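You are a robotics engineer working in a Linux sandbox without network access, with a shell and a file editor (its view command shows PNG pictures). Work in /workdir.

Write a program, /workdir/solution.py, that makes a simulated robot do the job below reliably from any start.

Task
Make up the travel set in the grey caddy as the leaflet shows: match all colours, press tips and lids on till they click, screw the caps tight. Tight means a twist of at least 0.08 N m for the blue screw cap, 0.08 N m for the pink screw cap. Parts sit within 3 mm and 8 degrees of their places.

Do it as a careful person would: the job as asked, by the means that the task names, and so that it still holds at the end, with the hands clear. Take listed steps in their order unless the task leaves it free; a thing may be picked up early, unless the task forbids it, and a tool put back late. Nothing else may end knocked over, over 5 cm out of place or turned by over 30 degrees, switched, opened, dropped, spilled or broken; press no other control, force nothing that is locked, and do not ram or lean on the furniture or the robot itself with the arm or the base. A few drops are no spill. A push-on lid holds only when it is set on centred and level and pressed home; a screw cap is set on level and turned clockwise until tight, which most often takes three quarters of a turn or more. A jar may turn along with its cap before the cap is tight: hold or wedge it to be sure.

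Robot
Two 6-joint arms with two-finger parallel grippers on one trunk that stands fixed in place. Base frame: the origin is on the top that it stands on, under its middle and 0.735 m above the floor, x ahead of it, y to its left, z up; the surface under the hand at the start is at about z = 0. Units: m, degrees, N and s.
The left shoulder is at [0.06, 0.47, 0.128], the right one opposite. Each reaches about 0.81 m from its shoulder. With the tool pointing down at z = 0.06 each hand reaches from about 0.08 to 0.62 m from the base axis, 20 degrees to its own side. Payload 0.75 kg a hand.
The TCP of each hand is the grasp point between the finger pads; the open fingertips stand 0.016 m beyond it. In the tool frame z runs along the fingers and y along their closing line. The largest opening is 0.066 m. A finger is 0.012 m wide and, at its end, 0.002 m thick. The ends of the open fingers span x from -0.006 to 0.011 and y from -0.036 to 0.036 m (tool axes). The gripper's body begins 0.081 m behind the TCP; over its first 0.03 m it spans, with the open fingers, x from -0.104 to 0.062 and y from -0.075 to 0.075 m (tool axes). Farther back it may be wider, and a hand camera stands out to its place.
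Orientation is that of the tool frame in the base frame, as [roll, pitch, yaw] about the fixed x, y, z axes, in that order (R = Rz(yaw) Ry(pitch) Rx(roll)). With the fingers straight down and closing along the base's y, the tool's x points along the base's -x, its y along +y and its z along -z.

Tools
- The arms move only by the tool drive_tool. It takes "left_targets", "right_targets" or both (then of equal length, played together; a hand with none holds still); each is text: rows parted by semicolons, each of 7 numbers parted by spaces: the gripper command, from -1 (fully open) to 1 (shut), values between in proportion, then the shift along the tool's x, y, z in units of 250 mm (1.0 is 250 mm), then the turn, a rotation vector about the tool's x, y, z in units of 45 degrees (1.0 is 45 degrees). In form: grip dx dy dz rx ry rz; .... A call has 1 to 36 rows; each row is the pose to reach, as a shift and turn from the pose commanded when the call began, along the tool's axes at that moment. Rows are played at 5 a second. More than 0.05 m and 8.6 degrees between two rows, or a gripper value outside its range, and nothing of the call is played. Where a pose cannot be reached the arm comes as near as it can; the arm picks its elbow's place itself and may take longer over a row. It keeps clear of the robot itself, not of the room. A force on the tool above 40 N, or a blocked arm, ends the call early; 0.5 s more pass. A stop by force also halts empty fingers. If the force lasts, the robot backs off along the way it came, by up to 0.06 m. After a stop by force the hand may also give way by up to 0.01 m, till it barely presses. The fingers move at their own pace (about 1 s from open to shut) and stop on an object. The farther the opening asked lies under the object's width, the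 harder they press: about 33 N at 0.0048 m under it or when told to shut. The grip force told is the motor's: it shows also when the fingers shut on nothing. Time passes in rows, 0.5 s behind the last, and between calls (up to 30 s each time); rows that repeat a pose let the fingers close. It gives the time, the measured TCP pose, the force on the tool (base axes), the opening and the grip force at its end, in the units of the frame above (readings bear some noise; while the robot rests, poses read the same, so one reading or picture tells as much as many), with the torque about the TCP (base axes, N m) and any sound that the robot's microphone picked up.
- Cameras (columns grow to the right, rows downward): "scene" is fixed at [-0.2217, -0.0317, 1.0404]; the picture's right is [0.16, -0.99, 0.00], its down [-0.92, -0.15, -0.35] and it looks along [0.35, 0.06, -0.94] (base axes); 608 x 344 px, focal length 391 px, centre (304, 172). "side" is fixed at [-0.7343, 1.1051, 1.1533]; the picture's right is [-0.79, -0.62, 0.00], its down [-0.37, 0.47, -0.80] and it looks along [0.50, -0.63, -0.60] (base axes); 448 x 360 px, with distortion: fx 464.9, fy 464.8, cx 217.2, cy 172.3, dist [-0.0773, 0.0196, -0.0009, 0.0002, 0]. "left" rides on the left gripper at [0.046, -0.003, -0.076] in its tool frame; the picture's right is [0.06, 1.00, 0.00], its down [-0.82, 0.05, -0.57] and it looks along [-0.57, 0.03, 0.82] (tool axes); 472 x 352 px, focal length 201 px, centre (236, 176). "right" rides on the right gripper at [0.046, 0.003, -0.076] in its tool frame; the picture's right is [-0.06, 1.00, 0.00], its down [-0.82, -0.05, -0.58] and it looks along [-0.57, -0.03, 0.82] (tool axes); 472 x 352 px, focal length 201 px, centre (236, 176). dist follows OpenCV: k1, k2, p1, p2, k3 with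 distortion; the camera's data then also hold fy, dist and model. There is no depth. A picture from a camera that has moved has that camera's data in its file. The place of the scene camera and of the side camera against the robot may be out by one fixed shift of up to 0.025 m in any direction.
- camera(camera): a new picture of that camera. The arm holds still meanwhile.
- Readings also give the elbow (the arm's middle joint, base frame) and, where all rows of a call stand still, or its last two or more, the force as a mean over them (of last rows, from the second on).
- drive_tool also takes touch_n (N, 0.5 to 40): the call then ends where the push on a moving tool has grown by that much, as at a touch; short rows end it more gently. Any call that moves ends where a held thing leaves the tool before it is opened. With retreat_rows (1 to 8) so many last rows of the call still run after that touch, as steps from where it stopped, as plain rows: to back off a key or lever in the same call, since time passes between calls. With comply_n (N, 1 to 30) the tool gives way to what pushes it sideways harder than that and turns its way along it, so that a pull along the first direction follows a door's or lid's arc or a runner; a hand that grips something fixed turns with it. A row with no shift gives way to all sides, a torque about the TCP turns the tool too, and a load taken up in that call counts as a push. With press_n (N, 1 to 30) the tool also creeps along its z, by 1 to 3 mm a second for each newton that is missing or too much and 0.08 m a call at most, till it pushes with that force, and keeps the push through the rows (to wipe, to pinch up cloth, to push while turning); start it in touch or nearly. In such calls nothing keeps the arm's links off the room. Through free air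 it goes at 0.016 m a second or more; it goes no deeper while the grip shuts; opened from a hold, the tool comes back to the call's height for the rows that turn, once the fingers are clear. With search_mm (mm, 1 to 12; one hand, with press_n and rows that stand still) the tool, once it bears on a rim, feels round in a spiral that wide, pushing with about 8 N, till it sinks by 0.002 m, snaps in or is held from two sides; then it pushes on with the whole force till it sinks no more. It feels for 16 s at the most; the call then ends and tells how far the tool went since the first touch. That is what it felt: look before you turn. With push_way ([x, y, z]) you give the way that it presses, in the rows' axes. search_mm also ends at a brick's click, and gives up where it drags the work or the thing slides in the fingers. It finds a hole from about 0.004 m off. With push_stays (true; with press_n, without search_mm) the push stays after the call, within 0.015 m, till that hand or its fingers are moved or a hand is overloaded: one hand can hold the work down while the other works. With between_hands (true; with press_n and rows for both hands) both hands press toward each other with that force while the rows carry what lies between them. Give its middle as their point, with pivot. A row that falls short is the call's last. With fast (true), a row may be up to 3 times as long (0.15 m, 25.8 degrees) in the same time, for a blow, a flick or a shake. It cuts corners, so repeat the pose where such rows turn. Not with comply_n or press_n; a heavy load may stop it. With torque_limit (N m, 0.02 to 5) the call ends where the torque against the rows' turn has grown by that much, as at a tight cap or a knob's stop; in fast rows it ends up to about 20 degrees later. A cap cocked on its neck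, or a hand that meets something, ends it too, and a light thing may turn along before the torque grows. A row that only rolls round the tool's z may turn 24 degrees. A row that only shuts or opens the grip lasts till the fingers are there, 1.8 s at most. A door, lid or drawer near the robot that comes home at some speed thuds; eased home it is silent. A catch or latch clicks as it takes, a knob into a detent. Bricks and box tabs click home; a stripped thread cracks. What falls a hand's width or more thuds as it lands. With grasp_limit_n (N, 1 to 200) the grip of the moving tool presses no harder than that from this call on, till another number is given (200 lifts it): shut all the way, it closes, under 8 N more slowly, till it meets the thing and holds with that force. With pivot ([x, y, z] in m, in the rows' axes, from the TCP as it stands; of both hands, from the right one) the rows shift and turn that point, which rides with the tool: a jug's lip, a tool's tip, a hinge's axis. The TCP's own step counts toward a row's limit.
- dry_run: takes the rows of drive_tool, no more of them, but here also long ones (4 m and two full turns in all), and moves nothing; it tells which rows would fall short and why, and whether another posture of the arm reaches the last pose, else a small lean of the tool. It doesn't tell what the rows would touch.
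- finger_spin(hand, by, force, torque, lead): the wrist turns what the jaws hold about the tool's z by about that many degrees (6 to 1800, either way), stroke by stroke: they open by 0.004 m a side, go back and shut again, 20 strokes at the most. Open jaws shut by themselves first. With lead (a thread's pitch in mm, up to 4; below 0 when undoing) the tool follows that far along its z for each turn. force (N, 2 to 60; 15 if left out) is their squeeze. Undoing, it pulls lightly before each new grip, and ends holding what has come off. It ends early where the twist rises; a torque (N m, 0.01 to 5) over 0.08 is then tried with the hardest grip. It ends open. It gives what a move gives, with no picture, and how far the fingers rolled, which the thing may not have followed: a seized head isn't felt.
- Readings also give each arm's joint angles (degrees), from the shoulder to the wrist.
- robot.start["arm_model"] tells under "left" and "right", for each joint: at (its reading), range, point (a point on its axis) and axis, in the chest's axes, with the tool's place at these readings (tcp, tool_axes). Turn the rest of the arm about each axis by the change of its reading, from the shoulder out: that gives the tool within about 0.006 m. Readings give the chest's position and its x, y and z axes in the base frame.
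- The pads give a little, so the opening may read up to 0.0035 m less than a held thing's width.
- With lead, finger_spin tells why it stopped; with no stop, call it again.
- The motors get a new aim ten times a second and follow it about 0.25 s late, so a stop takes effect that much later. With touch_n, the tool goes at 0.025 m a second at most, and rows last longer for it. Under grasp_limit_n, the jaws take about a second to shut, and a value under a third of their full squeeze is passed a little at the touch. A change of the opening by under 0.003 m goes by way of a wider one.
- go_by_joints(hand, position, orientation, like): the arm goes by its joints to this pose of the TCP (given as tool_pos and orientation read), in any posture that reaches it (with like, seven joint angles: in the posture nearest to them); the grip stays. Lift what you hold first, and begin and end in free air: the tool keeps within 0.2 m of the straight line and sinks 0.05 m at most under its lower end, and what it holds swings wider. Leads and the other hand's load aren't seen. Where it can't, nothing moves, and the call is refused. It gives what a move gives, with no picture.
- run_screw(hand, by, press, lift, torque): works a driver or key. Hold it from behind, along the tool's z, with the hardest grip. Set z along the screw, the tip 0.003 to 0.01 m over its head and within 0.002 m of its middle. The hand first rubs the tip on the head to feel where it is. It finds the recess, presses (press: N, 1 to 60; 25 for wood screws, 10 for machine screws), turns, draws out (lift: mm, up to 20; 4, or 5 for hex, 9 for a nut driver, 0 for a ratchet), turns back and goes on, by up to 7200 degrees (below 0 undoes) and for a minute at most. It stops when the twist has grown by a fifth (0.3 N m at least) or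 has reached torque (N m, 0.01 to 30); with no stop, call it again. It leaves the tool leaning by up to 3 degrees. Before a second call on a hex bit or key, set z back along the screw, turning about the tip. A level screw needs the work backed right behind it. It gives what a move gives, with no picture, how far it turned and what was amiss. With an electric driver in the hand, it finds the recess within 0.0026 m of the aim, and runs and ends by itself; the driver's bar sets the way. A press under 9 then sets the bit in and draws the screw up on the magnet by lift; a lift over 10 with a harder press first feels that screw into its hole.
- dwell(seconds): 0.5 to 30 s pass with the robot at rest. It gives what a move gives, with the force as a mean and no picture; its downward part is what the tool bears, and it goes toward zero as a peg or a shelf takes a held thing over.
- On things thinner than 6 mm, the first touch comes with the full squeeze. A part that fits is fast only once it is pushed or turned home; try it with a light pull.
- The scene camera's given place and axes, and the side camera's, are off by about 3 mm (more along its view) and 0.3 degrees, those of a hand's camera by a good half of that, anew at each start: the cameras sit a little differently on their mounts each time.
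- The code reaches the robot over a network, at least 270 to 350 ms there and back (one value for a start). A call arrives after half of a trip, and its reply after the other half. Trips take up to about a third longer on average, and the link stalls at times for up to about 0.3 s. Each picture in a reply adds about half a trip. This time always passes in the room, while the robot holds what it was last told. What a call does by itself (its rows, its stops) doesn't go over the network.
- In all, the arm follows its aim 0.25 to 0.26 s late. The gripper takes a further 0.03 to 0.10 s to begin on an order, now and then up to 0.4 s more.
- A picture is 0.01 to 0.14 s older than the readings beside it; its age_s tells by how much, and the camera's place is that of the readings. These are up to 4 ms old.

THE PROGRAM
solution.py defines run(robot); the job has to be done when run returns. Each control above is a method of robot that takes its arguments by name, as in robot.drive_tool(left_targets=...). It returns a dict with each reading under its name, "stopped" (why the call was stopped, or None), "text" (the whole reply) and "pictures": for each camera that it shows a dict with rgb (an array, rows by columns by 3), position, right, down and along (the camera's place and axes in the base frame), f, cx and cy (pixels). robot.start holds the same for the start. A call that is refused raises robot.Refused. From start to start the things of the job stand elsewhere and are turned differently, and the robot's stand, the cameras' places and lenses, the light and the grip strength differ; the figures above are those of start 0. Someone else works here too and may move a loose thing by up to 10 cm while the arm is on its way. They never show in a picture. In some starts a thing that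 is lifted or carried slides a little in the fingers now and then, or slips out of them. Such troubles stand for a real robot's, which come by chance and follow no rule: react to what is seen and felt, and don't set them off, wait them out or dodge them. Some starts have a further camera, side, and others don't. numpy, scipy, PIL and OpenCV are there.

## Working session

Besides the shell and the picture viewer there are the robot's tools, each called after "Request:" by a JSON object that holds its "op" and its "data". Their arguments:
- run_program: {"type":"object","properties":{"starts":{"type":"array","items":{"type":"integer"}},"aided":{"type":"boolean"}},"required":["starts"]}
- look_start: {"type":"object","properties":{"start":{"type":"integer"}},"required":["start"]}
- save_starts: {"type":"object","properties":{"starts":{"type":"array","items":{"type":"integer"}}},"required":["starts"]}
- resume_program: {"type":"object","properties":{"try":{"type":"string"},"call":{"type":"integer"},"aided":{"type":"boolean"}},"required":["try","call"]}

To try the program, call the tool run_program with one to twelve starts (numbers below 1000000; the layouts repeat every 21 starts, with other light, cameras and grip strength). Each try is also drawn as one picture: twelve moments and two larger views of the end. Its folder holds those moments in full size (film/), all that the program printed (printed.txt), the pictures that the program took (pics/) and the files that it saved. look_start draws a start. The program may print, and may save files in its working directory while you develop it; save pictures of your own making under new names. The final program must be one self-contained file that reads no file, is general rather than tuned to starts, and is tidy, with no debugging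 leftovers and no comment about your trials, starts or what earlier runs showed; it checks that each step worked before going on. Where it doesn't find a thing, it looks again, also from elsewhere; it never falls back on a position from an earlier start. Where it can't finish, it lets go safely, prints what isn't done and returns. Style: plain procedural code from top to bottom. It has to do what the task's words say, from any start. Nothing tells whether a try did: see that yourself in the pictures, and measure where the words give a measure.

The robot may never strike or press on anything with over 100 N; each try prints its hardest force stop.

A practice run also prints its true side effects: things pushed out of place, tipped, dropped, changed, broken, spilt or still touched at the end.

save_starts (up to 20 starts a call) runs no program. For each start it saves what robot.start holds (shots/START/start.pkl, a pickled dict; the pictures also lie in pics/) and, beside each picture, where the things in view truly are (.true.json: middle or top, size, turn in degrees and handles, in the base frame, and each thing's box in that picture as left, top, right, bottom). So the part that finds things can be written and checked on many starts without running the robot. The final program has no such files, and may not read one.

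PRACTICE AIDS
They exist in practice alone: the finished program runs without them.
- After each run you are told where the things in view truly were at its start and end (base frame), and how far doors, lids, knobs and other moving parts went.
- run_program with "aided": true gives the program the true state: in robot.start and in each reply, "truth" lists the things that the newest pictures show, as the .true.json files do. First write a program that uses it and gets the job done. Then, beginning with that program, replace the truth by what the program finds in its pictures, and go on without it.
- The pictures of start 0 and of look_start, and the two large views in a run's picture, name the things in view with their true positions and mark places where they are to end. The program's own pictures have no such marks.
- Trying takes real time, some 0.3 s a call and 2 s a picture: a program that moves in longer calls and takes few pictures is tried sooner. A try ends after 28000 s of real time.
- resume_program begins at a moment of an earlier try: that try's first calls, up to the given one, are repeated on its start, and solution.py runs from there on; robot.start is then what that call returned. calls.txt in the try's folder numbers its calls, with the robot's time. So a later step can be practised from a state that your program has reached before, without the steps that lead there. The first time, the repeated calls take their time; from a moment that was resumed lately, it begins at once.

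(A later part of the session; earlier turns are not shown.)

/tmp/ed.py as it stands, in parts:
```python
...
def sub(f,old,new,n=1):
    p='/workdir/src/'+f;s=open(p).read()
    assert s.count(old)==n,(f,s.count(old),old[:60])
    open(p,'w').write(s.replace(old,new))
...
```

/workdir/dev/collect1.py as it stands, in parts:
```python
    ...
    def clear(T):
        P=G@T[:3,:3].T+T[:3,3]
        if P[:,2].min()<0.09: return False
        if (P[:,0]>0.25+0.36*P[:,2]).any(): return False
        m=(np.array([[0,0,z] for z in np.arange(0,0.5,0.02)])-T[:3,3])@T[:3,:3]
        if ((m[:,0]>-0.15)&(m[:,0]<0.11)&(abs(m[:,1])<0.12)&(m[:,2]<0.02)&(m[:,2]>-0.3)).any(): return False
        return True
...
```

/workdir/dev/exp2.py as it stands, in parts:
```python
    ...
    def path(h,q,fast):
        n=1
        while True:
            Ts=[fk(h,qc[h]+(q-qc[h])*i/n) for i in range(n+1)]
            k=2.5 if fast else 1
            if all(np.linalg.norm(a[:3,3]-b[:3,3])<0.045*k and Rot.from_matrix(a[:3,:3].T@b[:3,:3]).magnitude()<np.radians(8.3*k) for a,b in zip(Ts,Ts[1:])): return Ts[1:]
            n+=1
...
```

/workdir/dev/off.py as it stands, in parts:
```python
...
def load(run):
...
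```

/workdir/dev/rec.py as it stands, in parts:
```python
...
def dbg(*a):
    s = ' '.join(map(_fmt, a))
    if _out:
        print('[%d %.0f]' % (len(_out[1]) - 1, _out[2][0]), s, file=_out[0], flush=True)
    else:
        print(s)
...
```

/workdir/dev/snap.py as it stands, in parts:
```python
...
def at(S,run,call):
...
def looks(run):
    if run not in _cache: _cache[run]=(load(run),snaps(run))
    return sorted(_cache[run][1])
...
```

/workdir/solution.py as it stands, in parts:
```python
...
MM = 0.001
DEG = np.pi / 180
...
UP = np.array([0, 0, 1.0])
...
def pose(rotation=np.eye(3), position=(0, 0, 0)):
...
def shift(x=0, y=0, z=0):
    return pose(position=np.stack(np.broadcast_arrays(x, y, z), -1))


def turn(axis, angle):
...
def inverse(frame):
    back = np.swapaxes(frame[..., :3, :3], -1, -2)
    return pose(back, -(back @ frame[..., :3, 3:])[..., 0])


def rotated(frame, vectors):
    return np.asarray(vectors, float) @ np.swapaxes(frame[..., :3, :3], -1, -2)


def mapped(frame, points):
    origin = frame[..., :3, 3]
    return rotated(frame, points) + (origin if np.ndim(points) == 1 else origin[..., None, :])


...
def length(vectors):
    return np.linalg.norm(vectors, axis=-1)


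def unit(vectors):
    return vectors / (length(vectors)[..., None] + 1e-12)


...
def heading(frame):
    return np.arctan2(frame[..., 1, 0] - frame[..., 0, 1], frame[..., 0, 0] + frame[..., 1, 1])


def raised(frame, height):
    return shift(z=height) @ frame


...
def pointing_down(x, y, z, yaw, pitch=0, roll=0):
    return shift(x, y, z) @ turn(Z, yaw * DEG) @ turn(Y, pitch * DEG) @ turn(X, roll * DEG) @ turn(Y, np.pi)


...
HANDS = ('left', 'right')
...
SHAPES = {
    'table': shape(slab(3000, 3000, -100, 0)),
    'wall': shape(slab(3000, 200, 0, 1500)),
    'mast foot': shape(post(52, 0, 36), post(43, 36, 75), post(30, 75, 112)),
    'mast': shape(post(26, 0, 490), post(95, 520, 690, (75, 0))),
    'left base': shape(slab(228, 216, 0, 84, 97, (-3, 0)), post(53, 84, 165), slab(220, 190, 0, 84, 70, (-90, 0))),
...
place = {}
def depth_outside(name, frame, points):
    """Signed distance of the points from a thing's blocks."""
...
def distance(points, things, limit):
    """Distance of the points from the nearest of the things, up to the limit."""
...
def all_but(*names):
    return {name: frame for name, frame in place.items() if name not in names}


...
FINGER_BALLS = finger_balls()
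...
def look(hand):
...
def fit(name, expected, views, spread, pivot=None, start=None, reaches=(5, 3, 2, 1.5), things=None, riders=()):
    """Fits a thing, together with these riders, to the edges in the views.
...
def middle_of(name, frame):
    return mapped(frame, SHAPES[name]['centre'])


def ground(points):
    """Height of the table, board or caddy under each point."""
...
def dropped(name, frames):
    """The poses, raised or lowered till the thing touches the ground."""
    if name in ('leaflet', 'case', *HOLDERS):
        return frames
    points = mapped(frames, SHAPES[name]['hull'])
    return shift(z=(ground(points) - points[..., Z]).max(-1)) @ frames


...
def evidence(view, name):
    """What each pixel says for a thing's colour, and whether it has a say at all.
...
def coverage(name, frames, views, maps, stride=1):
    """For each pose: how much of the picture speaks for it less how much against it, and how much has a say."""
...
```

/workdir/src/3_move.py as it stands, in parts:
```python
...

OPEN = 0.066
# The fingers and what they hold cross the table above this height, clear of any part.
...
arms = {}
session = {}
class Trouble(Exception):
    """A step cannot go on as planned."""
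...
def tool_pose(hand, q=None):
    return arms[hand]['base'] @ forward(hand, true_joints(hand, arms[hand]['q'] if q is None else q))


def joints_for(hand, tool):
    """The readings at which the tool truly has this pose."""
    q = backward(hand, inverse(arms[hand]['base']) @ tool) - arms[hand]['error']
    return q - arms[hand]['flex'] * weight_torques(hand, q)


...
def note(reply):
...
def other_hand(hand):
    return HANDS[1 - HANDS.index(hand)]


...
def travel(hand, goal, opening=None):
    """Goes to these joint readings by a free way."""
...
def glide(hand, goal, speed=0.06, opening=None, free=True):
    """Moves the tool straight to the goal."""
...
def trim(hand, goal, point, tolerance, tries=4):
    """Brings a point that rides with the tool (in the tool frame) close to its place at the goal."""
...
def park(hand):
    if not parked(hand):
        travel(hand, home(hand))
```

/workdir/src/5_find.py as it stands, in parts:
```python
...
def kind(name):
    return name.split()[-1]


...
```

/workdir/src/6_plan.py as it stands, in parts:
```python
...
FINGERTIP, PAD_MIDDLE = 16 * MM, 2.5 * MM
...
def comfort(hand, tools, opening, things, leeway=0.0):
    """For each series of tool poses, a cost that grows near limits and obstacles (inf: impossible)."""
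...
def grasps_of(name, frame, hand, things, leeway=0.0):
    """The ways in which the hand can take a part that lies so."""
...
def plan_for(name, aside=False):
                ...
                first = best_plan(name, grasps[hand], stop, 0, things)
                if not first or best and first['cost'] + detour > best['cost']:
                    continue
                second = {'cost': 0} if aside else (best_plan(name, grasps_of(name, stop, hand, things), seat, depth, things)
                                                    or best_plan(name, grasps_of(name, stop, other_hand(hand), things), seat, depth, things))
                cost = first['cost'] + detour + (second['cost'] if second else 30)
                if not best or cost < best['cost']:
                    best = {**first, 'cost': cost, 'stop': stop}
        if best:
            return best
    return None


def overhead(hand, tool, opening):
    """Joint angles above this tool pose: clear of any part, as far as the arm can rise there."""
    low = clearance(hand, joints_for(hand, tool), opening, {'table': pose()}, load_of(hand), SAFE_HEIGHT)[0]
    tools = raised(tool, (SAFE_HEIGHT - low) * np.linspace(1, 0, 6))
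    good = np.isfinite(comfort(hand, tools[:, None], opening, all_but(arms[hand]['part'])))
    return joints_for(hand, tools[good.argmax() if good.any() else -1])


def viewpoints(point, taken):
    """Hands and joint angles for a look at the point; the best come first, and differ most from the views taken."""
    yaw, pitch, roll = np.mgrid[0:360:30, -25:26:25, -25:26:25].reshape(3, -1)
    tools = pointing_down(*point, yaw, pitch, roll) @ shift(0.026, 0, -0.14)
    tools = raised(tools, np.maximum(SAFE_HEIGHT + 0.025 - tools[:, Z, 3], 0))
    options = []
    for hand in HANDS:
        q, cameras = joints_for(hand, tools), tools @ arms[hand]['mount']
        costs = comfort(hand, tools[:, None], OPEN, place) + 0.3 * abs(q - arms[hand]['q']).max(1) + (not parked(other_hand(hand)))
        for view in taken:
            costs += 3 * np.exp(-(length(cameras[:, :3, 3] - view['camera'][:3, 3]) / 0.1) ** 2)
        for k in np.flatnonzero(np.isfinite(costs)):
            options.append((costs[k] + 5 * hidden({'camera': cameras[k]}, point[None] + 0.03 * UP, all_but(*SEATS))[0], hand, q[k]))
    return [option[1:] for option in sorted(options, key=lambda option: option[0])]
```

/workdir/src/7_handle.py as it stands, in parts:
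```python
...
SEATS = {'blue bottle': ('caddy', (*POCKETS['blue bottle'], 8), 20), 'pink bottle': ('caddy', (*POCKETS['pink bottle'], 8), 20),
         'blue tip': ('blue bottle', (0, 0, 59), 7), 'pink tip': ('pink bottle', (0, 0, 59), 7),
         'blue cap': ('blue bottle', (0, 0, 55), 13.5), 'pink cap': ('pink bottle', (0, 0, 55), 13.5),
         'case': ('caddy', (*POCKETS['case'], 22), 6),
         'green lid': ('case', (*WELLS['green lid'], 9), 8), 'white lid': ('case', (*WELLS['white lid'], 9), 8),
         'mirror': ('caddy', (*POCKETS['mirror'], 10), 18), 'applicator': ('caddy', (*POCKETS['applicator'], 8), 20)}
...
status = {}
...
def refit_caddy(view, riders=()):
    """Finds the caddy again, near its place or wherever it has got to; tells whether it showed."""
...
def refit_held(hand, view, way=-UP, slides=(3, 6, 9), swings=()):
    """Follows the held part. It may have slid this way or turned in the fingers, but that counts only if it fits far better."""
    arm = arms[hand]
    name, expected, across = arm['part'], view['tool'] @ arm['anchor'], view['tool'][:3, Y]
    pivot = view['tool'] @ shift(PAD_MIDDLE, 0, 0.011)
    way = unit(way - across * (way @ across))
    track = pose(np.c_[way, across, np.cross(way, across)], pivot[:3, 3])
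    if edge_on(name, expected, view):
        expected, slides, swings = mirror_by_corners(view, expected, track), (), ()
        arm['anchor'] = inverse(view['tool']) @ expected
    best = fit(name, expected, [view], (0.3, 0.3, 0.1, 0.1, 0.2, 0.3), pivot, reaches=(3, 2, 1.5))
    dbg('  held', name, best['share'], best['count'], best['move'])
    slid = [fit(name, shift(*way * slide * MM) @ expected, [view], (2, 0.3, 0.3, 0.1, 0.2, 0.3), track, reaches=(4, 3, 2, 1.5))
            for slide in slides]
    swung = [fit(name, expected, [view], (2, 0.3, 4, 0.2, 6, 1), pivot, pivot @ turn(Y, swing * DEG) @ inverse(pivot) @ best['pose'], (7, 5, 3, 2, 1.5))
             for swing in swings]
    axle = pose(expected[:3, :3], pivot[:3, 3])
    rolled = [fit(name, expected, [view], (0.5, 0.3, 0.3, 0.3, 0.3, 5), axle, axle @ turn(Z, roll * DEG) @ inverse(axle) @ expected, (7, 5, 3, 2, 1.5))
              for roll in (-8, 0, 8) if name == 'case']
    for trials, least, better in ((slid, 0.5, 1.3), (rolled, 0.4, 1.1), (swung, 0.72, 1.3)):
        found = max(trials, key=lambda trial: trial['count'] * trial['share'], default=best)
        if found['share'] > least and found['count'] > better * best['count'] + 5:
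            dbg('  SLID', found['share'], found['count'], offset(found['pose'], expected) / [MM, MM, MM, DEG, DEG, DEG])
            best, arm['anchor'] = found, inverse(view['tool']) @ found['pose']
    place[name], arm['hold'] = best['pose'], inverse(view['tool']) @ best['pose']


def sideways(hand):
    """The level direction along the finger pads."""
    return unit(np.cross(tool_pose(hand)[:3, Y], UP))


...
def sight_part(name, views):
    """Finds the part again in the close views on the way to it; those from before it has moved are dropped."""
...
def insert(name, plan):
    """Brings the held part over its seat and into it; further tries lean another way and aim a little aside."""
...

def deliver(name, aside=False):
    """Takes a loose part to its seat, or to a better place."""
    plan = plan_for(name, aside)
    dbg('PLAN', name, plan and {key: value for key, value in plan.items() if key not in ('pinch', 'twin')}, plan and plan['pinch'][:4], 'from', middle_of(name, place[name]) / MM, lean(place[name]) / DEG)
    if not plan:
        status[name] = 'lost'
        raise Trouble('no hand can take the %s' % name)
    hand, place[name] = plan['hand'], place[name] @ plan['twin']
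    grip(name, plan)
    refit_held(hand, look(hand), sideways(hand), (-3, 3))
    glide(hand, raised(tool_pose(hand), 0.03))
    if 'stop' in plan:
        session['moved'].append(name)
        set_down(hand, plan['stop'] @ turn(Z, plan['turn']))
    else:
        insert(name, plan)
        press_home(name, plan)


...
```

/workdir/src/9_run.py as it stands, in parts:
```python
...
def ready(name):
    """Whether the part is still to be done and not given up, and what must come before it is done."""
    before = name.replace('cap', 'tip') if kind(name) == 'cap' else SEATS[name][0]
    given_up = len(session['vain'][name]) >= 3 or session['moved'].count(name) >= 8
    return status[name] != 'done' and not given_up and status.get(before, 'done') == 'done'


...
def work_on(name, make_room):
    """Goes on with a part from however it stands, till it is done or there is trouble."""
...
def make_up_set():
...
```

View /workdir/v/a.png

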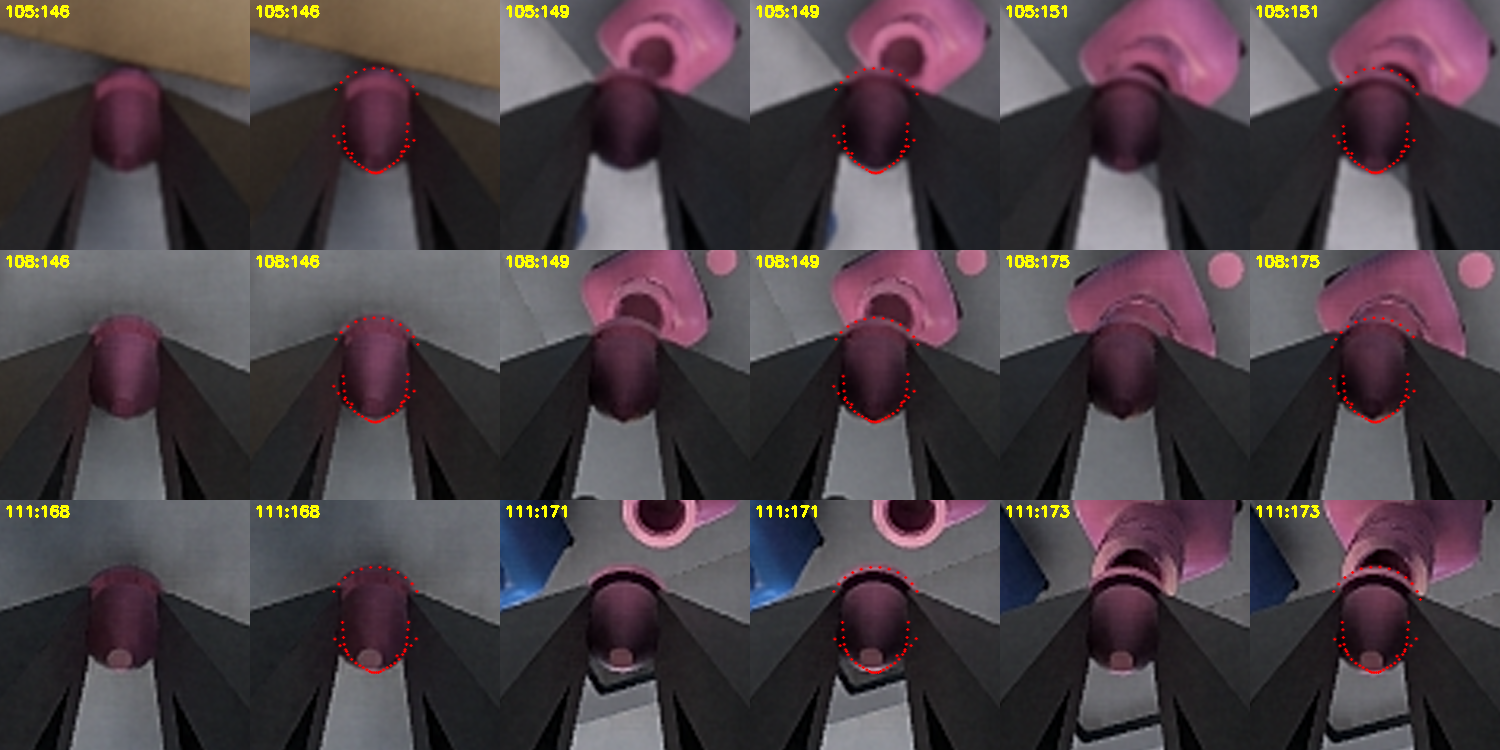

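```bash
cd /workdir; export OMP_NUM_THREADS=1 OPENBLAS_NUM_THREADS=1; grep -H "slipped out\|no hand can\|leaves the tool\|left the tool" runs/0{18,19,20,21,22,23,26}*/dbg.txt | grep TROUBLE | awk -F'/dbg.txt:' '{print substr($1,6), $2}' | cut -c1-130 | awk '{k=$1 $5 $6 $8; if(!(k in s)){s[k]=1; print}}'; echo; grep -H "PLAN" runs/0{19,20,21,22,23,26}*/dbg.txt | awk '$NF>20' | sed 's/cost=\([0-9.]*\) hand.*from/\1 from/; s/.dbg.txt//; s/runs.//' | cut -c1-110 | awk '{k=$1 $4 $5 $8; if(!(k in s)){s[k]=1; print}}' | head -60
```

```text
022_start12 [118 185] TROUBLE blue tip the left arm was stopped: stopped in row 6 (left hand): the held thing left the tool; the c
023_start13 [60 112] TROUBLE blue bottle the left arm was stopped: stopped in row 19 (left hand): the held thing left the tool; th
023_start13 [74 132] TROUBLE pink bottle the left arm was stopped: stopped in row 8 (left hand): the held thing left the tool; the
023_start13 [88 151] TROUBLE blue bottle no hand can take the blue bottle
023_start13 [436 727] TROUBLE applicator the left arm was stopped: stopped in row 8 (left hand): the held thing left the tool; the
023_start13 [711 1125] TROUBLE applicator the applicator has slipped out
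023_start14 [396 624] TROUBLE case the case has slipped out
023_start17 [411 625] TROUBLE case the right arm was stopped: stopped in row 12 (right hand): the held thing left the tool; the co
023_start8 [175 273] TROUBLE blue cap the left arm was stopped: stopped in row 12 (left hand): the held thing left the tool; the c
023_start8 [265 409] TROUBLE pink cap the left arm was stopped: stopped in row 4 (left hand): the held thing left the tool; the co
026_start100 [60 108] TROUBLE blue bottle the left arm was stopped: stopped in row 8 (left hand): the held thing left the tool; th
026_start101 [293 469] TROUBLE blue cap the left arm was stopped: stopped in row 13 (left hand): the held thing left the tool; the
026_start101 [301 478] TROUBLE blue cap no hand can take the blue cap
026_start106 [212 336] TROUBLE blue tip no hand can take the blue tip
026_start111 [591 890] TROUBLE applicator the left arm was stopped: stopped in row 9 (left hand): the held thing left the tool; th

019_start2:[361 566] PLAN white lid {'cost': np.float64(2.10837487256368), 'hand': 'right', 'slant': np.float6
020_start1:[568 846] PLAN pink tip 9.00 from [273.6 40.9 6.9] 104.03
020_start1:[592 891] PLAN pink tip 3.99 from [-2.5 -183.7 6.6] 103.81
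020_start5:[108 167] PLAN blue tip 4.29 from [235.0 40.6 6.5] 104.00
020_start5:[182 284] PLAN blue tip 4.68 from [251.9 63.5 7.2] 103.99
020_start5:[206 329] PLAN blue tip 6.53 from [252.8 65.2 6.3] 104.33
020_start5:[227 368] PLAN blue tip 4.33 from [322.4 320.4 6.3] 103.88
020_start5:[251 405] PLAN blue tip 5.42 from [323.1 322.0 6.4] 104.37
020_start5:[287 457] PLAN blue cap 6.43 from [186.9 54.5 9.2] 89.17
020_start5:[307 486] PLAN blue tip 4.01 from [160.1 55.2 7.8] 103.92
020_start5:[335 526] PLAN blue cap 2.35 from [320.0 320.0 9.9] 89.81
020_start5:[491 766] PLAN blue cap 2.75 from [324.2 323.5 9.3] 90.28
020_start5:[552 860] PLAN blue cap 4.11 from [318.5 319.8 10.2] 89.33
020_start5:[575 896] PLAN blue cap 4.28 from [319.0 320.8 11.3] 89.66
020_start5:[622 964] PLAN blue cap 3.15 from [223.6 105.5 20.1] 90.06
020_start5:[645 999] PLAN blue cap 4.34 from [222.1 107.4 19.0] 90.72
020_start6:[48 70] PLAN blue bottle 2.10 from [42.5 237.6 21.6] 89.77
020_start6:[72 120] PLAN pink bottle 8.02 from [-34.0 334.6 13.0] 90.70
020_start6:[92 152] PLAN pink bottle 2.06 from [360.0 420.6 12.4] 90.01
020_start6:[120 196] PLAN blue bottle 4.71 from [43.3 236.9 21.0] 89.80
020_start6:[143 231] PLAN blue bottle 2.07 from [360.1 418.6 12.3] 90.22
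021_start10:[48 66] PLAN blue bottle 4.10 from [65.7 170.3 21.4] 89.95
021_start10:[73 118] PLAN blue bottle 2.06 from [339.9 360.8 11.6] 89.96
021_start10:[199 304] PLAN blue cap 4.41 from [261.0 252.8 10.2] 89.94
021_start10:[222 339] PLAN blue cap 2.24 from [400.1 420.3 11.0] 89.86
021_start10:[328 499] PLAN pink cap 2.40 from [3.8 244.4 10.2] 90.81
021_start4:[48 64] PLAN blue bottle 3.57 from [246.7 330.2 12.6] 90.10
021_start5:[109 168] PLAN blue tip 4.30 from [235.0 40.8 6.4] 104.01
021_start5:[165 260] PLAN blue cap 3.34 from [183.4 55.8 10.5] 89.25
021_start5:[235 366] PLAN blue cap 3.14 from [183.9 55.8 10.8] 89.98
021_start5:[398 609] PLAN blue cap 5.59 from [182.4 55.6 11.9] 89.69
021_start5:[420 650] PLAN blue cap 2.37 from [360.7 421.1 9.9] 90.12
021_start5:[425 658] PLAN blue cap 2.37 from [359.0 419.7 9.0] 90.14
021_start6:[48 70] PLAN blue bottle 2.10 from [42.8 237.7 21.6] 89.76
021_start6:[80 130] PLAN pink bottle 8.07 from [-33.6 334.2 13.3] 90.27
021_start6:[101 164] PLAN pink bottle 2.15 from [360.3 420.0 12.6] 89.87
021_start7:[107 168] PLAN blue tip 9.05 from [190.1 48.1 7.0] 104.05
021_start7:[129 204] PLAN blue tip 4.54 from [338.3 360.7 6.1] 104.03
021_start7:[269 416] PLAN pink cap 4.46 from [270.1 243.7 9.6] 90.46
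021_start7:[294 456] PLAN pink cap 2.39 from [342.1 360.7 10.6] 89.83
022_start1:[154 230] PLAN blue tip 3.59 from [116.1 245.1 15.2] 103.98
022_start12:[78 126] PLAN pink bottle 2.38 from [143.6 54.0 33.8] 50.88
022_start12:[106 165] PLAN blue tip 6.43 from [241.5 177.6 6.2] 104.05
022_start12:[155 242] PLAN blue tip 4.22 from [328.5 281.0 8.9] 104.00
022_start13:[48 68] PLAN blue bottle 4.38 from [274.4 224.1 31.5] 47.52
022_start13:[127 202] PLAN blue tip 3.38 from [9.4 252.4 7.7] 104.05
022_start9:[109 173] PLAN blue tip 4.16 from [18.0 212.5 6.5] 104.12
023_start10:[48 66] PLAN blue bottle 4.10 from [66.0 170.4 21.3] 90.00
023_start10:[72 120] PLAN blue bottle 2.06 from [339.8 360.8 11.4] 90.04
023_start10:[179 283] PLAN blue tip 9.17 from [-17.5 125.3 7.2] 104.02
023_start10:[201 322] PLAN blue tip 4.11 from [398.8 420.5 6.4] 104.00
023_start10:[229 360] PLAN blue cap 3.93 from [261.4 251.7 10.0] 89.95
023_start10:[319 503] PLAN pink cap 2.45 from [5.4 246.5 9.8] 91.64
023_start13:[48 68] PLAN blue bottle 4.37 from [274.3 224.6 31.4] 47.39
023_start13:[88 151] PLAN blue bottle None None from [226.2 310.3 24.6] 90.23
023_start13:[97 163] PLAN pink bottle 11.79 from [178.0 349.5 13.9] 89.95
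023_start13:[105 178] PLAN pink bottle 8.13 from [177.7 348.0 13.3] 89.89
023_start13:[114 191] PLAN pink bottle 13.28 from [178.0 348.5 13.0] 89.96
023_start13:[123 204] PLAN blue bottle None None from [227.2 310.7 23.0] 91.15
023_start13:[124 206] PLAN pink bottle 14.01 from [178.1 348.5 13.1] 89.98
```

```bash
cd /workdir; sed -n 20,160p src/1_geom.py | grep -v '^$' | head -90; sed -n 268,365p src/5_find.py; cat dev/aid.py | head -80; cat /tmp/ed.py
```

```text
def pose(rotation=np.eye(3), position=(0, 0, 0)):
    rotation, position = np.asarray(rotation, float), np.asarray(position, float)
    result = np.zeros(np.broadcast_shapes(rotation.shape[:-2], position.shape[:-1]) + (4, 4))
    result[..., :3, :3] = rotation
    result[..., :3, 3] = position
    result[..., 3, 3] = 1
    return result
def shift(x=0, y=0, z=0):
    return pose(position=np.stack(np.broadcast_arrays(x, y, z), -1))
def turn(axis, angle):
    result = pose(position=np.zeros(np.shape(angle) + (3,)))
    i, j = (axis + 1) % 3, (axis + 2) % 3
    result[..., i, i] = result[..., j, j] = np.cos(angle)
    result[..., j, i] = np.sin(angle)
    result[..., i, j] = -np.sin(angle)
    return result
def inverse(frame):
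    back = np.swapaxes(frame[..., :3, :3], -1, -2)
    return pose(back, -(back @ frame[..., :3, 3:])[..., 0])
def rotated(frame, vectors):
    return np.asarray(vectors, float) @ np.swapaxes(frame[..., :3, :3], -1, -2)
def mapped(frame, points):
    origin = frame[..., :3, 3]
    return rotated(frame, points) + (origin if np.ndim(points) == 1 else origin[..., None, :])
def nudged(frame, step):
    """The frame shifted by step[:3] and turned about its origin by step[3:], in the outer axes."""
    step = np.asarray(step, float)
    spin = Rotation.from_rotvec(step[..., 3:].reshape(-1, 3)).as_matrix().reshape(step.shape[:-1] + (3, 3))
    return pose(spin @ frame[..., :3, :3], frame[..., :3, 3] + step[..., :3])
def offset(frame, base):
    """The step that nudges base into frame."""
    spin = Rotation.from_matrix(frame[:3, :3] @ base[:3, :3].T).as_rotvec()
    return np.r_[frame[:3, 3] - base[:3, 3], spin]
def length(vectors):
    return np.linalg.norm(vectors, axis=-1)
def unit(vectors):
    return vectors / (length(vectors)[..., None] + 1e-12)
def lean(frame):
    return np.arccos(np.clip(frame[..., 2, 2], -1, 1))
def heading(frame):
    return np.arctan2(frame[..., 1, 0] - frame[..., 0, 1], frame[..., 0, 0] + frame[..., 1, 1])
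def raised(frame, height):
    return shift(z=height) @ frame
def upright(frame):
    return pose(position=frame[:3, 3]) @ turn(Z, heading(frame))
def pointing_down(x, y, z, yaw, pitch=0, roll=0):
    return shift(x, y, z) @ turn(Z, yaw * DEG) @ turn(Y, pitch * DEG) @ turn(X, roll * DEG) @ turn(Y, np.pi)
# ---------------------------------------------------------------- arms
HANDS = ('left', 'right')
SIDE = {'left': 1.0, 'right': -1.0}
SHOULDER = {hand: np.array([0.06, 0.47 * SIDE[hand], 0.128]) for hand in HANDS}
ELBOW, FOREARM, HAND_LENGTH = (0.05955, 0.3), 0.3, 0.1998
JOINT_RANGE = np.array([[-100, -95, 14, -120, 10, -171], [170, 66, 172, 120, 123, 171]]) * DEG
TOOL_SKEW = -0.0008
def links(hand, q):
    """Frames of the upper arm, forearm, forearm end, wrist and tool."""
    q, sense = np.asarray(q, float), -SIDE[hand]
    upper = shift(*SHOULDER[hand]) @ turn(Z, sense * q[..., 0]) @ turn(Y, q[..., 1])
    fore = upper @ shift(ELBOW[0], 0, ELBOW[1]) @ turn(Y, q[..., 2])
    end = fore @ shift(z=FOREARM) @ turn(Z, sense * q[..., 3])
    wrist = end @ turn(Y, q[..., 4])
    tool = wrist @ turn(Z, sense * (q[..., 5] - TOOL_SKEW)) @ shift(z=HAND_LENGTH) @ turn(Y, TOOL_SKEW)
    return upper, fore, end, wrist, tool
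def forward(hand, q):
    return links(hand, q)[4]
def backward(hand, tool):
    """Joint angles for a tool pose; NaN where it is out of reach."""
    sense = -SIDE[hand]
    wrist = tool @ turn(Y, -TOOL_SKEW) @ shift(z=-HAND_LENGTH)
    at = wrist[..., :3, 3] - SHOULDER[hand]
    bearing, radius = np.arctan2(at[..., 1], at[..., 0]), length(at[..., :2])
    upper, crook = np.hypot(*ELBOW), np.arctan2(*ELBOW)
    cosine = (length(at) ** 2 - upper ** 2 - FOREARM ** 2) / (2 * upper * FOREARM)
    bend = np.arccos(np.where(abs(cosine) <= 1, cosine, np.nan))
    q1 = np.arctan2(radius, at[..., 2]) - np.arctan2(FOREARM * np.sin(bend), upper + FOREARM * cosine) - crook
    rest = inverse(turn(Z, bearing) @ turn(Y, q1 + bend + crook)) @ wrist
    return np.stack([sense * bearing, q1, bend + crook, sense * np.arctan2(rest[..., 1, 2], rest[..., 0, 2]),
                     lean(rest), sense * np.arctan2(rest[..., 2, 1], -rest[..., 2, 0]) + TOOL_SKEW], -1)
def within_range(q, spare=0.0):
    return np.all((q >= JOINT_RANGE[0] + spare) & (q <= JOINT_RANGE[1] - spare), -1)
def joint_axes(hand, q):
    """Axis of each joint and a point on it."""
    upper, fore, end, wrist, _ = links(hand, q)
    sense = -SIDE[hand]
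    axes = [np.broadcast_to([0, 0, sense], upper.shape[:-2] + (3,)), upper[..., :3, 1], fore[..., :3, 1],
            sense * fore[..., :3, 2], wrist[..., :3, 1], sense * wrist[..., :3, 2]]
    return np.stack(axes, -2), np.stack([f[..., :3, 3] for f in (upper, upper, fore, end, end, end)], -2)
def jacobian(hand, q, point):
    axes, origins = joint_axes(hand, q)
    return np.vstack([np.cross(axes, point - origins).T, axes.T])
        yield improved(name, frame, own, own_maps), own, own_maps


def centre_of(name, frame):
    return pose(position=middle_of(name, frame))


def may_lean(name, frame, flat=False):
    """Whether anything stands close enough for the part to lean on; a flat part needs something low under its higher side."""
    points = mapped(frame, SHAPES[name]['centre'] + SHAPES[name]['half'] * np.mgrid[-1:1:9j, -1:1:9j, -1:1:9j].reshape(3, -1).T)
    points = points[(points - middle_of(name, frame))[:, :2] @ frame[:2, Z] * frame[Z, Z] * flat <= 0]
    points[:, Z] = ground(points) + 4.5 * MM
    return distance(points, all_but(name, *(FURNITURE if flat else ())), 0.004).min() < 0.004


def settled(name, frame, leaning):
    """The pose in which a part found about so would rest on a level face; None if it leans too much for that."""
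    tilt = min(RESTS[kind(name)][0] + RESTS[kind(name)][1][:kind(name) in HELD_UPRIGHT], key=lambda tilt: abs(tilt * DEG - lean(frame)))
    slack = {'tip': 30, 'applicator': 12, 'mirror': 12, 'cap': 11, 'bottle': 4, 'lid': 13, 'case': 3.5}[kind(name)]
    up = rotated(inverse(frame), UP)
    side = unit(up * [1, 1, 0])
    if kind(name) in ('bottle', 'mirror'):
        side = np.round(side)
    wanted = unit(side * np.sin(tilt * DEG) + UP * np.cos(tilt * DEG))
    about = centre_of(name, frame)
    swing = unit(np.cross(rotated(frame, wanted), UP)) * np.arccos(min(up @ wanted, 1))
    level = nudged(about, np.r_[0, 0, 0, swing]) @ inverse(about) @ frame
    points = mapped(level, SHAPES[name]['hull'])
    lowest = points[points[:, Z] < points[:, Z].min() + 1.5 * MM]
    drop = min(points[:, Z].min() - np.percentile(ground(lowest), (25, 75), method='nearest'), key=abs)
    return None if drop < -6 * MM or leaning and (length(swing) > slack * DEG or drop > 6 * MM) else raised(level, -drop)


def turned_over(name, frame):
    about = shift(*SHAPES[name]['centre'])
    return frame @ about @ turn(X, np.pi) @ inverse(about)


def wrong_way_round(name, frame, views, uneven=0.22):
    """Whether the views show the hollow of a cap or lid at the other end; the closed end is all of one tone."""
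    votes = 0
    for view in views:
        for sign, end in ((-1, frame), (1, turned_over(name, frame))):
            tones, weight = ring_tones(view, end @ turn(X, np.pi), HOLLOW[kind(name)], all_but(name))
            votes += sign * weight * np.clip(np.median(np.ptp(tones, axis=0)) - uneven, -0.1, 0.15)
    return votes > 0


def fit_loose(name, expected, views, reaches):
    """Fits a loose part; one that is found to rest on a level face, or has nothing to lean on, is taken to do so exactly."""
    found = fit(name, expected, views, (4, 4, 2, 6, 6, 8), centre_of(name, expected), reaches=reaches)
    if kind(name) in HOLLOW and wrong_way_round(name, found['pose'], views):
        expected = turned_over(name, expected)
        found = fit(name, expected, views, (4, 4, 2, 6, 6, 8), centre_of(name, expected), turned_over(name, found['pose']))
    leaning = may_lean(name, found['pose'])
    if leaning and kind(name) == 'lid':
        # A lid has much the same outline whichever way it leans.
        about = centre_of(name, found['pose'])
        tipped = about @ turn(Z, np.arange(0, 360, 60) * DEG) @ turn(X, 22 * DEG) @ shift(*-SHAPES[name]['centre'])
        trials = [fit(name, frame, views, (4, 4, 2, 6, 6, 8), about, reaches=(4, 3, 2, 1.5)) for frame in dropped(name, tipped)]
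        trials = [trial for trial in trials if may_lean(name, trial['pose'], flat=True)]
        found = max([found] + trials, key=lambda trial: trial['count'] * trial['share'])
        leaning = may_lean(name, found['pose'], flat=True) and abs(np.sin(lean(found['pose']))) > np.sin(14 * DEG)
    level = settled(name, found['pose'], leaning)
    if level is not None:
        firm = fit(name, level, views, (3, 3, 1.5, 0.2, 0.2, 3), centre_of(name, level), reaches=(4, 3, 2, 1.5))
        if not leaning or firm['count'] > (0.6 if kind(name) in ('tip', *HELD_UPRIGHT) else 0.85) * found['count']:
            found = firm
    if kind(name) not in SYMMETRY:
        found['pose'] = found['pose'] @ turn(Z, -heading(inverse(expected) @ found['pose']))
    return found


def lookalikes(name, frame, views):
    """Poses that cover the part's colour just as well, as far as their edges make them worth a try."""
    if name == 'case':
        ring = shift(*SHAPES[name]['skin'][:, :3].mean(0))
        spun = upright(frame @ ring) @ turn(Z, np.arange(0, 360, 15) * DEG) @ inverse(ring)
        near = sorted(views, key=lambda view: -len(edges_in_view(name, frame, view, {})[0]) / length(view['camera'][:3, 3] - frame[:3, 3]))
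        trials = [fit(name, other, near[:4], (2, 2, 2, 8, 8, 8), frame @ ring, reaches=(5, 4, 2), things={}) for other in spun]
        return [trial['pose'] for trial in sorted(trials, key=lambda trial: -trial['share'])[:2]]
    return [frame]


def locate(name, views):
    """The best fit of a loose part anywhere in these views, or None."""
    best = None
    for frame, own, maps in [(other, own, maps) for frame, own, maps in candidates(name, views, {'case': 2, 'white lid': 10}.get(name, 5))
                             for other in lookalikes(name, frame, own)]:
        found = fit_loose(name, frame, own, (4, 3, 2, 1.5))
        gain, area = coverage(name, found['pose'], own, maps)
        found.update(merit=max(gain, 0) * found['share'] ** 2, filled=gain / (area + 1e-6), views=len(own))
        if not best or found['merit'] > best['merit']:
            best = found
    return best


def locate_fixtures(views):

NAMES={'travel caddy':'caddy','flat lens case':'case','pocket mirror':'mirror','lens applicator':'applicator','travel set leaflet':'leaflet','first travel set parts board':'left board','second travel set parts board':'right board'}
def short(n): return NAMES.get(n) or n.split()[0]+' '+n.split()[-1]
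def all_truth():
    d={}
    for e in _out[1] if _out else ():
        for t in e[2].get('truth') or []: d[short(t['name'])]=t
    return d
def rel(name,plan,way=np.array([1.,0,0])):
    o=offset(place[name],mouth_of(name,plan));A=np.array([way,np.cross(UP,way),[0,0,1]]);return np.r_[A@o[:3]/MM,A@o[3:]/DEG]
def dbg_truth(name):
    tr=all_truth()
    if name in tr and 'caddy' in tr:
        c=tr['caddy'];t=tr[name];p=mapped(inverse(shift(*c['centre'][:2],0)@turn(Z,c['yaw']*DEG)),np.array(t['centre'],float))/MM
        dbg('  TRUTH',name,status[name],'in caddy',p[:2],t['foot_top_z'],'yaw',t['yaw']-c['yaw'],'tilt',t.get('tilt',0))
def dbg_checkpoint(tag):
    if not _out: return
    dbg('CHECKPOINT',tag,'call',len(_out[1])-1)
    _pickle.dump((arms,place,status,{k:v for k,v in session.items() if k not in('robot',)}),open('ck_%s.pkl'%tag.replace(' ','_'),'wb'))
def restore(robot,run,tag):
    a,p,st,s=_pickle.load(open('/workdir/runs/%s/ck_%s.pkl'%(run,tag.replace(' ','_')),'rb'))
    arms.update(a);place.clear();place.update(p);status.update(st);session.update(vain={n:[] for n in SEATS});session.update(s,robot=robot)
import sys
def sub(f,old,new,n=1):
    p='/workdir/src/'+f;s=open(p).read()
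    assert s.count(old)==n,(f,s.count(old),old[:60])
    open(p,'w').write(s.replace(old,new))
def between(f,a,b,new):
    p='/workdir/src/'+f;s=open(p).read()
    assert s.count(a)==1,(f,a,s.count(a));i=s.index(a);j=s.index(b,i+1)
    open(p,'w').write(s[:i]+new+s[j:])
```

```bash
cd /workdir; export OMP_NUM_THREADS=1 OPENBLAS_NUM_THREADS=1; cat > /tmp/e1.py <<'E'
import sys;sys.path.insert(0,'/tmp')
from ed import *
sub('6_plan.py','''        if best:
            return best
    return None

''','''        if best:
            return {**best, 'leeway': leeway}
    return None


def pushers(name, way):
    """Costs, hands and tool poses with which the shut fingertips stand right behind the part, ready to push it this way."""
    frame, things = dropped(name, place[name]), all_but(name)
    spots = mapped(frame, SHAPES[name]['hull'][::3]) - 0.004 * way - 0.002 * UP
    spots[:, Z] = np.maximum(spots[:, Z], ground(spots) + 0.002)
    spots = spots[(distance(spots + 0.002 * UP, {**things, name: frame}, 0.01) > 0.002)
                  & (depth_outside(name, frame, spots + 0.007 * way + 0.002 * UP) < 0)]
    levers = spots - middle_of(name, frame)
    costs = (np.cross(levers, way)[:, Z] / 0.012) ** 2 + (np.maximum(levers[:, Z], 0) / 0.006) ** 2
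    yaw, pitch, roll = np.mgrid[0:360:45, -25:26:25, -25:26:25].reshape(3, -1)
    attitudes = pointing_down(0, 0, 0, yaw + np.arctan2(way[Y], way[X]) / DEG, pitch, roll) @ shift(-PAD_MIDDLE, 0, -FINGERTIP)
    tools = pose(position=spots)[:, None] @ attitudes
    costs = costs[:, None] + (pitch ** 2 + roll ** 2) / 35 ** 2 + 0.5 * (yaw % 180 != 90)
    balls = np.vstack([FINGER_BALLS, FINGER_BALLS * [1, -1, 1, 1]])
    fits = (distance(mapped(tools, balls[:, :3]), {**things, name: frame}, 0.02) - balls[:, 3]).min(-1, initial=1) > -0.5 * MM
    tools, costs = tools[fits], costs[fits]
    series = np.stack([raised(tools, 0.04), raised(tools, 0.015), tools, shift(*0.015 * way) @ tools], 1)
    options = [(cost, hand, tool) for hand in HANDS for cost, tool in zip(costs + comfort(hand, series, SHUT, things, 2), tools)]
    return sorted((option for option in options if np.isfinite(option[0])), key=lambda option: option[0])


def plan_shove(name):
    """The hand, tool pose and step that push a hemmed-in part to where it can be taken, or toward there; None if there are none."""
    things, best = all_but(name), (np.inf, None)
    hull = mapped(dropped(name, place[name]), SHAPES[name]['hull']) + 0.002 * UP
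    touch = min(distance(hull, things, 0.01).min(), 0) - 0.5 * MM
    for way in rotated(turn(Z, heading(place['caddy']) + np.arange(0, 360, 15) * DEG), [1, 0, 0]):
        steps = np.arange(0.005, 0.125, 0.005)[:, None] * way
        steps = steps[np.cumprod(distance(hull + steps[:, None], things, 0.01).min(1) > touch, dtype=bool)][3::4]
        for cost, hand, tool in pushers(name, way)[:1] if len(steps) else ():
            cost += 2 * sum(tried == name and length((tool - other)[:3, 3]) < 0.012 for tried, other in session['tried'])
            for step in steps:
                effort = cost + length(step) / 0.02
                if effort < best[0] and np.isfinite(comfort(hand, (shift(*step) @ tool)[None, None], SHUT, things, 2))[0]:
                    grasps = grasps_of(name, dropped(name, shift(*step) @ place[name]), hand, things)
                    effort += min([grasp['cost'] for grasp in grasps] + [12])
                    best = min(best, (effort, (hand, tool, step)), key=lambda option: option[0])
    return best[1]

''')
sub('3_move.py','OPEN = 0.066','OPEN, SHUT = 0.066, 0.0005')
sub('7_handle.py','''def deliver(name, aside=False):''','''def shove(name, hand, tool, step):
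    """Pushes a part along the ground with the shut fingertips."""
    before = middle_of(name, place[name])
    session['tried'].append((name, tool))
    session['moved'].append(name)
    park(other_hand(hand))
    travel(hand, overhead(hand, raised(tool, 0.04), SHUT), SHUT)
    views = [look(hand)]
    refit_caddy(views[0])
    travel(hand, joints_for(hand, raised(tool, 0.04)))
    for height in (0.015, 0):
        views.append(look(hand))
        sight_part(name, views)
        if length(middle_of(name, place[name]) - before) > 0.012:
            raise Trouble('the %s lies otherwise than it seemed' % name)
        goal = shift(*(middle_of(name, place[name]) - before) * [1, 1, 0]) @ tool
        trim(hand, raised(goal, height), [PAD_MIDDLE, 0, FINGERTIP], MM, 2)
    place[name], status[name] = dropped(name, shift(*step) @ place[name]), 'lost'
    glide(hand, shift(*step + 0.004 * unit(step)) @ tool_pose(hand), 0.025, free=False)
    glide(hand, shift(*0.04 * UP - 0.005 * unit(step)) @ tool_pose(hand))


def deliver(name, aside=False):''')
sub('7_handle.py','''    if not plan:
        status[name] = 'lost'
''','''    push = plan_shove(name) if not plan or plan['leeway'] > 2 else None
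    dbg('SHOVE', push and (push[0], push[1][:3, 3] / MM, push[1][:3, Z], push[2] / MM))
    if push:
        return shove(name, *push)
    if not plan:
        status[name] = 'lost'
''')
sub('7_handle.py','''    for trials, least, better in ((slid, 0.5, 1.3), (rolled, 0.4, 1.1), (swung, 0.72, 1.3)):
''','''    jumped = []
    if best['share'] < 0.15 and name != 'mirror':
        moves = np.mgrid[-45:46:15, -10:11:2, -8:9:2].reshape(3, 7, -1)
        frames = pivot @ shift(moves[1] * MM, 0, moves[2] * MM) @ turn(Y, moves[0] * DEG) @ inverse(pivot) @ expected
        picks = coverage(name, frames, [view], [evidence(view, name)], 3)[0].argmax(1)
        jumped = [fit(name, expected, [view], (5, 0.3, 5, 0.3, 20, 1), pivot, row[k]) for row, k in zip(frames, picks)]
    for trials, least, better in ((slid, 0.5, 1.3), (rolled, 0.4, 1.1), (swung, 0.72, 1.3), (jumped, 0.6, 4)):
''')
E
python /tmp/e1.py; ./build.sh dev/rec.py dev/aid.py; cat > t98.py <<'E'
import sys,time;sys.path.insert(0,'dev')
from snap import *
import solution as S
from solution import *
S.dbg=lambda *a:print(*a) if 'SLID' in a[0] else 0
v=at(S,'026_start106',164);S.refit_held('left',v,S.sideways('left'),(-3,3))
for run,c,name in (('026_start106',212,'blue tip'),('026_start101',301,'blue cap')):
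    c=min(k for k in looks(run) if k>c);v=at(S,run,c)
    t=time.time();p=plan_shove(name);print(run,c,middle_of(name,inverse(S.place['caddy'])@S.place[name])/MM,time.time()-t)
    if p:
        C=inverse(S.place['caddy']);print(p[0],mapped(C@p[1],[PAD_MIDDLE,0,FINGERTIP])/MM,np.round((C@p[1])[:3,:3].T,2),rotated(C,p[2])/MM,(C@S.place[name])[:3,Z])
E
python t98.py
```

```text
2470 solution.py
  SLID 0.6778125234639226 47.17803183745055 [ 5.86  0.64 -4.81  0.51 33.03  1.93]
026_start106 215 [-92.56  30.95   6.05] 1.671703815460205
left [-94.96  20.79   6.17] [[ 0.71 -0.71 -0.  ]
 [-0.64 -0.64 -0.43]
 [ 0.3   0.31 -0.9 ]] [-0.   60.    0.42] [-0.1  -0.96 -0.25]
026_start101 304 [-98.19 -27.13  13.17] 1.3811078071594238
left [-107.32   -6.91    4.5 ] [[-1.    0.    0.  ]
 [-0.    0.9  -0.43]
 [-0.   -0.43 -0.9 ]] [  0.   -40.     0.14] [ 0.09  1.   -0.  ]
```

```bash
cd /workdir; cat dev/rec.py; cat dev/x_flip.py; cat build.sh; grep -n "TROUBLE\|==" runs/026_start101/dbg.txt | sed -n 8,16p
```

```text
# ======== development only
import pickle as _pickle, time as _time, traceback as _tb
_out = []
_snap = {}
def _fmt(x):
    if isinstance(x, np.ndarray): return '[' + ' '.join('%.1f' % v for v in (x.ravel() if x.ndim < 2 else np.r_[x[:3, 3] * 1000, lean(x) / DEG])) + ']'
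    if isinstance(x, float): return '%.2f' % x
    if isinstance(x, dict): return ' '.join('%s=%s' % (k, _fmt(v)) for k, v in x.items())
    if isinstance(x, (tuple, list)): return '(' + ' '.join(map(_fmt, x)) + ')'
    return str(x)
def dbg(*a):
    s = ' '.join(map(_fmt, a))
    if _out:
        print('[%d %.0f]' % (len(_out[1]) - 1, _out[2][0]), s, file=_out[0], flush=True)
    else:
        print(s)
def _slim(r):
    r = dict(r)
    if r.get('pictures'):
        r['pictures'] = {k: {a: b for a, b in p.items() if a != 'rgb'} for k, p in r['pictures'].items()}
    return r
class _Rec:
    def __init__(s, robot):
        s.r = robot; s.start = robot.start; s.Refused = robot.Refused
    def __getattr__(s, name):
        def call(**k):
            try:
                r = getattr(s.r, name)(**k)
            except s.r.Refused as e:
                dbg('REFUSED', name, str(e)[:300]); _out[3].append((len(_out[1]), name, str(e))); raise
            _out[1].append((name, k, _slim(r)))
            if name == 'camera':
                _snap[len(_out[1]) - 1] = _pickle.loads(_pickle.dumps((place, status, arms)))
            _out[2][0] = r.get('t', _out[2][0])
            extra = [l for l in r['text'].split('\n') if l and not l.startswith(('left_', 'right_', 'chest', 't:', 'stops so far', 'right joints', 'left joints'))]
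            if name != 'camera' and (extra or r['stopped']) and not (name == 'dry_run' and 'short' not in r['text']):
                dbg('   >', name, ' | '.join(extra)[:400])
            return r
        return call
_job = run
def run(robot):
    _out[:] = [open('dbg.txt', 'w'), [('start', {}, dict(robot.start))], [0.0], []]
    t0, c0 = _time.time(), _time.process_time()
    try:
        (globals().get('experiment') or _job)(_Rec(robot))
    except Exception:
        dbg(_tb.format_exc()); print(_tb.format_exc()[-600:])
    dbg('real %.0f cpu %.0f' % (_time.time() - t0, _time.process_time() - c0))
    _pickle.dump(_snap, open('snap.pkl', 'wb'))
    _pickle.dump((_out[1], _out[3]), open('log.pkl', 'wb'))


def lay(name, tilt):
    "practice only: leaves the part in another rest pose"
    global resting_poses
    keep = resting_poses
    def only(name, spot):
        frames = turn(Z, np.arange(0, 360 if tilt % 180 else 1, 40) * DEG) @ turn(X, tilt * DEG) @ shift(*-SHAPES[name]['centre'])
        return [shift(*spot) @ raised(frame, -mapped(frame, SHAPES[name]['hull'])[:, Z].min()) for frame in frames]
    resting_poses = only
    session['work'] = name
    try:
        for _ in range(2):
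            try:
                if status[name] == 'lost': hunt(name)
                deliver(name, aside=True); break
            except Trouble as t:
                dbg('LAY TROUBLE', name, t)
                resting_poses = keep
                for hand in HANDS: recover(hand)
                resting_poses = only
    finally:
        resting_poses = keep
    session['moved'].clear(); session['tried'].clear(); dbg('LAID', name, tilt); dbg_truth(name)


def fake_bottles():
    for name in ('blue bottle', 'pink bottle', 'blue tip', 'pink tip', 'blue cap', 'pink cap'):
        if name in place:
            SHAPES['real ' + name] = SHAPES[name]; place['real ' + name] = place[name]
        place[name] = seat_of(name); status[name] = 'done'


def experiment(robot):
    begin(robot); survey(); fake_bottles(); dbg_checkpoint('survey')
    for name, tilt in (('mirror', 65), ('applicator', 70)):
        lay(name, tilt); status[name] = 'lost'
        dbg_checkpoint('laid ' + name)
        for attempt in range(4):
            if ready(name): work_on(name, False)
    for attempt in range(3):
        if ready('case'): work_on('case', False)
    for name in ('green lid', 'white lid'):
        lay(name, 90); lay(name, 180)
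        status[name] = 'lost'
    dbg_checkpoint('flipped')
    for name in ('green lid', 'white lid'):
        for attempt in range(4):
            if ready(name): work_on(name, False)
    for hand in HANDS: park(hand)
    print(status)
#!/bin/bash
# usage: build.sh [extra files]  -> solution.py
cd /workdir; cat src/[0-9]_*.py "$@" > solution.py; python -m py_compile solution.py && wc -l solution.py
161:[186 306] ==  pink cap loose
194:[218 350] ==  pink cap started
262:[275 441] ==  blue cap lost
265:[281 449] ==  blue cap loose
276:[293 469] TROUBLE blue cap the left arm was stopped: stopped in row 13 (left hand): the held thing left the tool; the commanded pose is now the measured one
277:[294 470] ==  blue cap lost
286:[301 478] ==  blue cap loose
288:[301 478] TROUBLE blue cap no hand can take the blue cap
289:[301 478] ==  blue cap lost
```

```bash
cd /workdir; cat > dev/x_resume.py <<'E'


def from_look(robot, run, call):
    p, st, a = _pickle.load(open('/workdir/runs/%s/snap.pkl' % run, 'rb'))[call]
    arms.update(a); place.clear(); place.update(p); status.update(st)
    session.update(robot=robot, work='caddy', tried=[], moved=[], astray=False, vain={n: [] for n in SEATS},
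                   offered={n for n in SEATS if st[n] in ('done', 'started')},
                   fast={n for n in SEATS if st[n] == 'done' and kind(n) in ('tip', 'lid', 'cap')})
    note(robot.start)


def experiment(robot):
    run, call, *names = open('/workdir/resume.txt').read().strip().split(',')
    from_look(robot, run, int(call))
    if names:
        for name in names:
            for attempt in range(6):
                if ready(name): work_on(name, attempt in (2, 4))
    else:
        make_up_set()
    for hand in sorted(HANDS, key=parked): park(hand)
    print(status)
E
python - <<'E'
import sys;sys.path.insert(0,'/tmp')
from ed import *
sub('6_plan.py',"(np.maximum(levers[:, Z], 0) / 0.006) ** 2","((spots[:, Z] - ground(spots)) / 0.009) ** 2")
E
./build.sh dev/rec.py dev/aid.py dev/x_resume.py; echo "026_start106,212,blue tip" > resume.txt
```

```text
2492 solution.py
```

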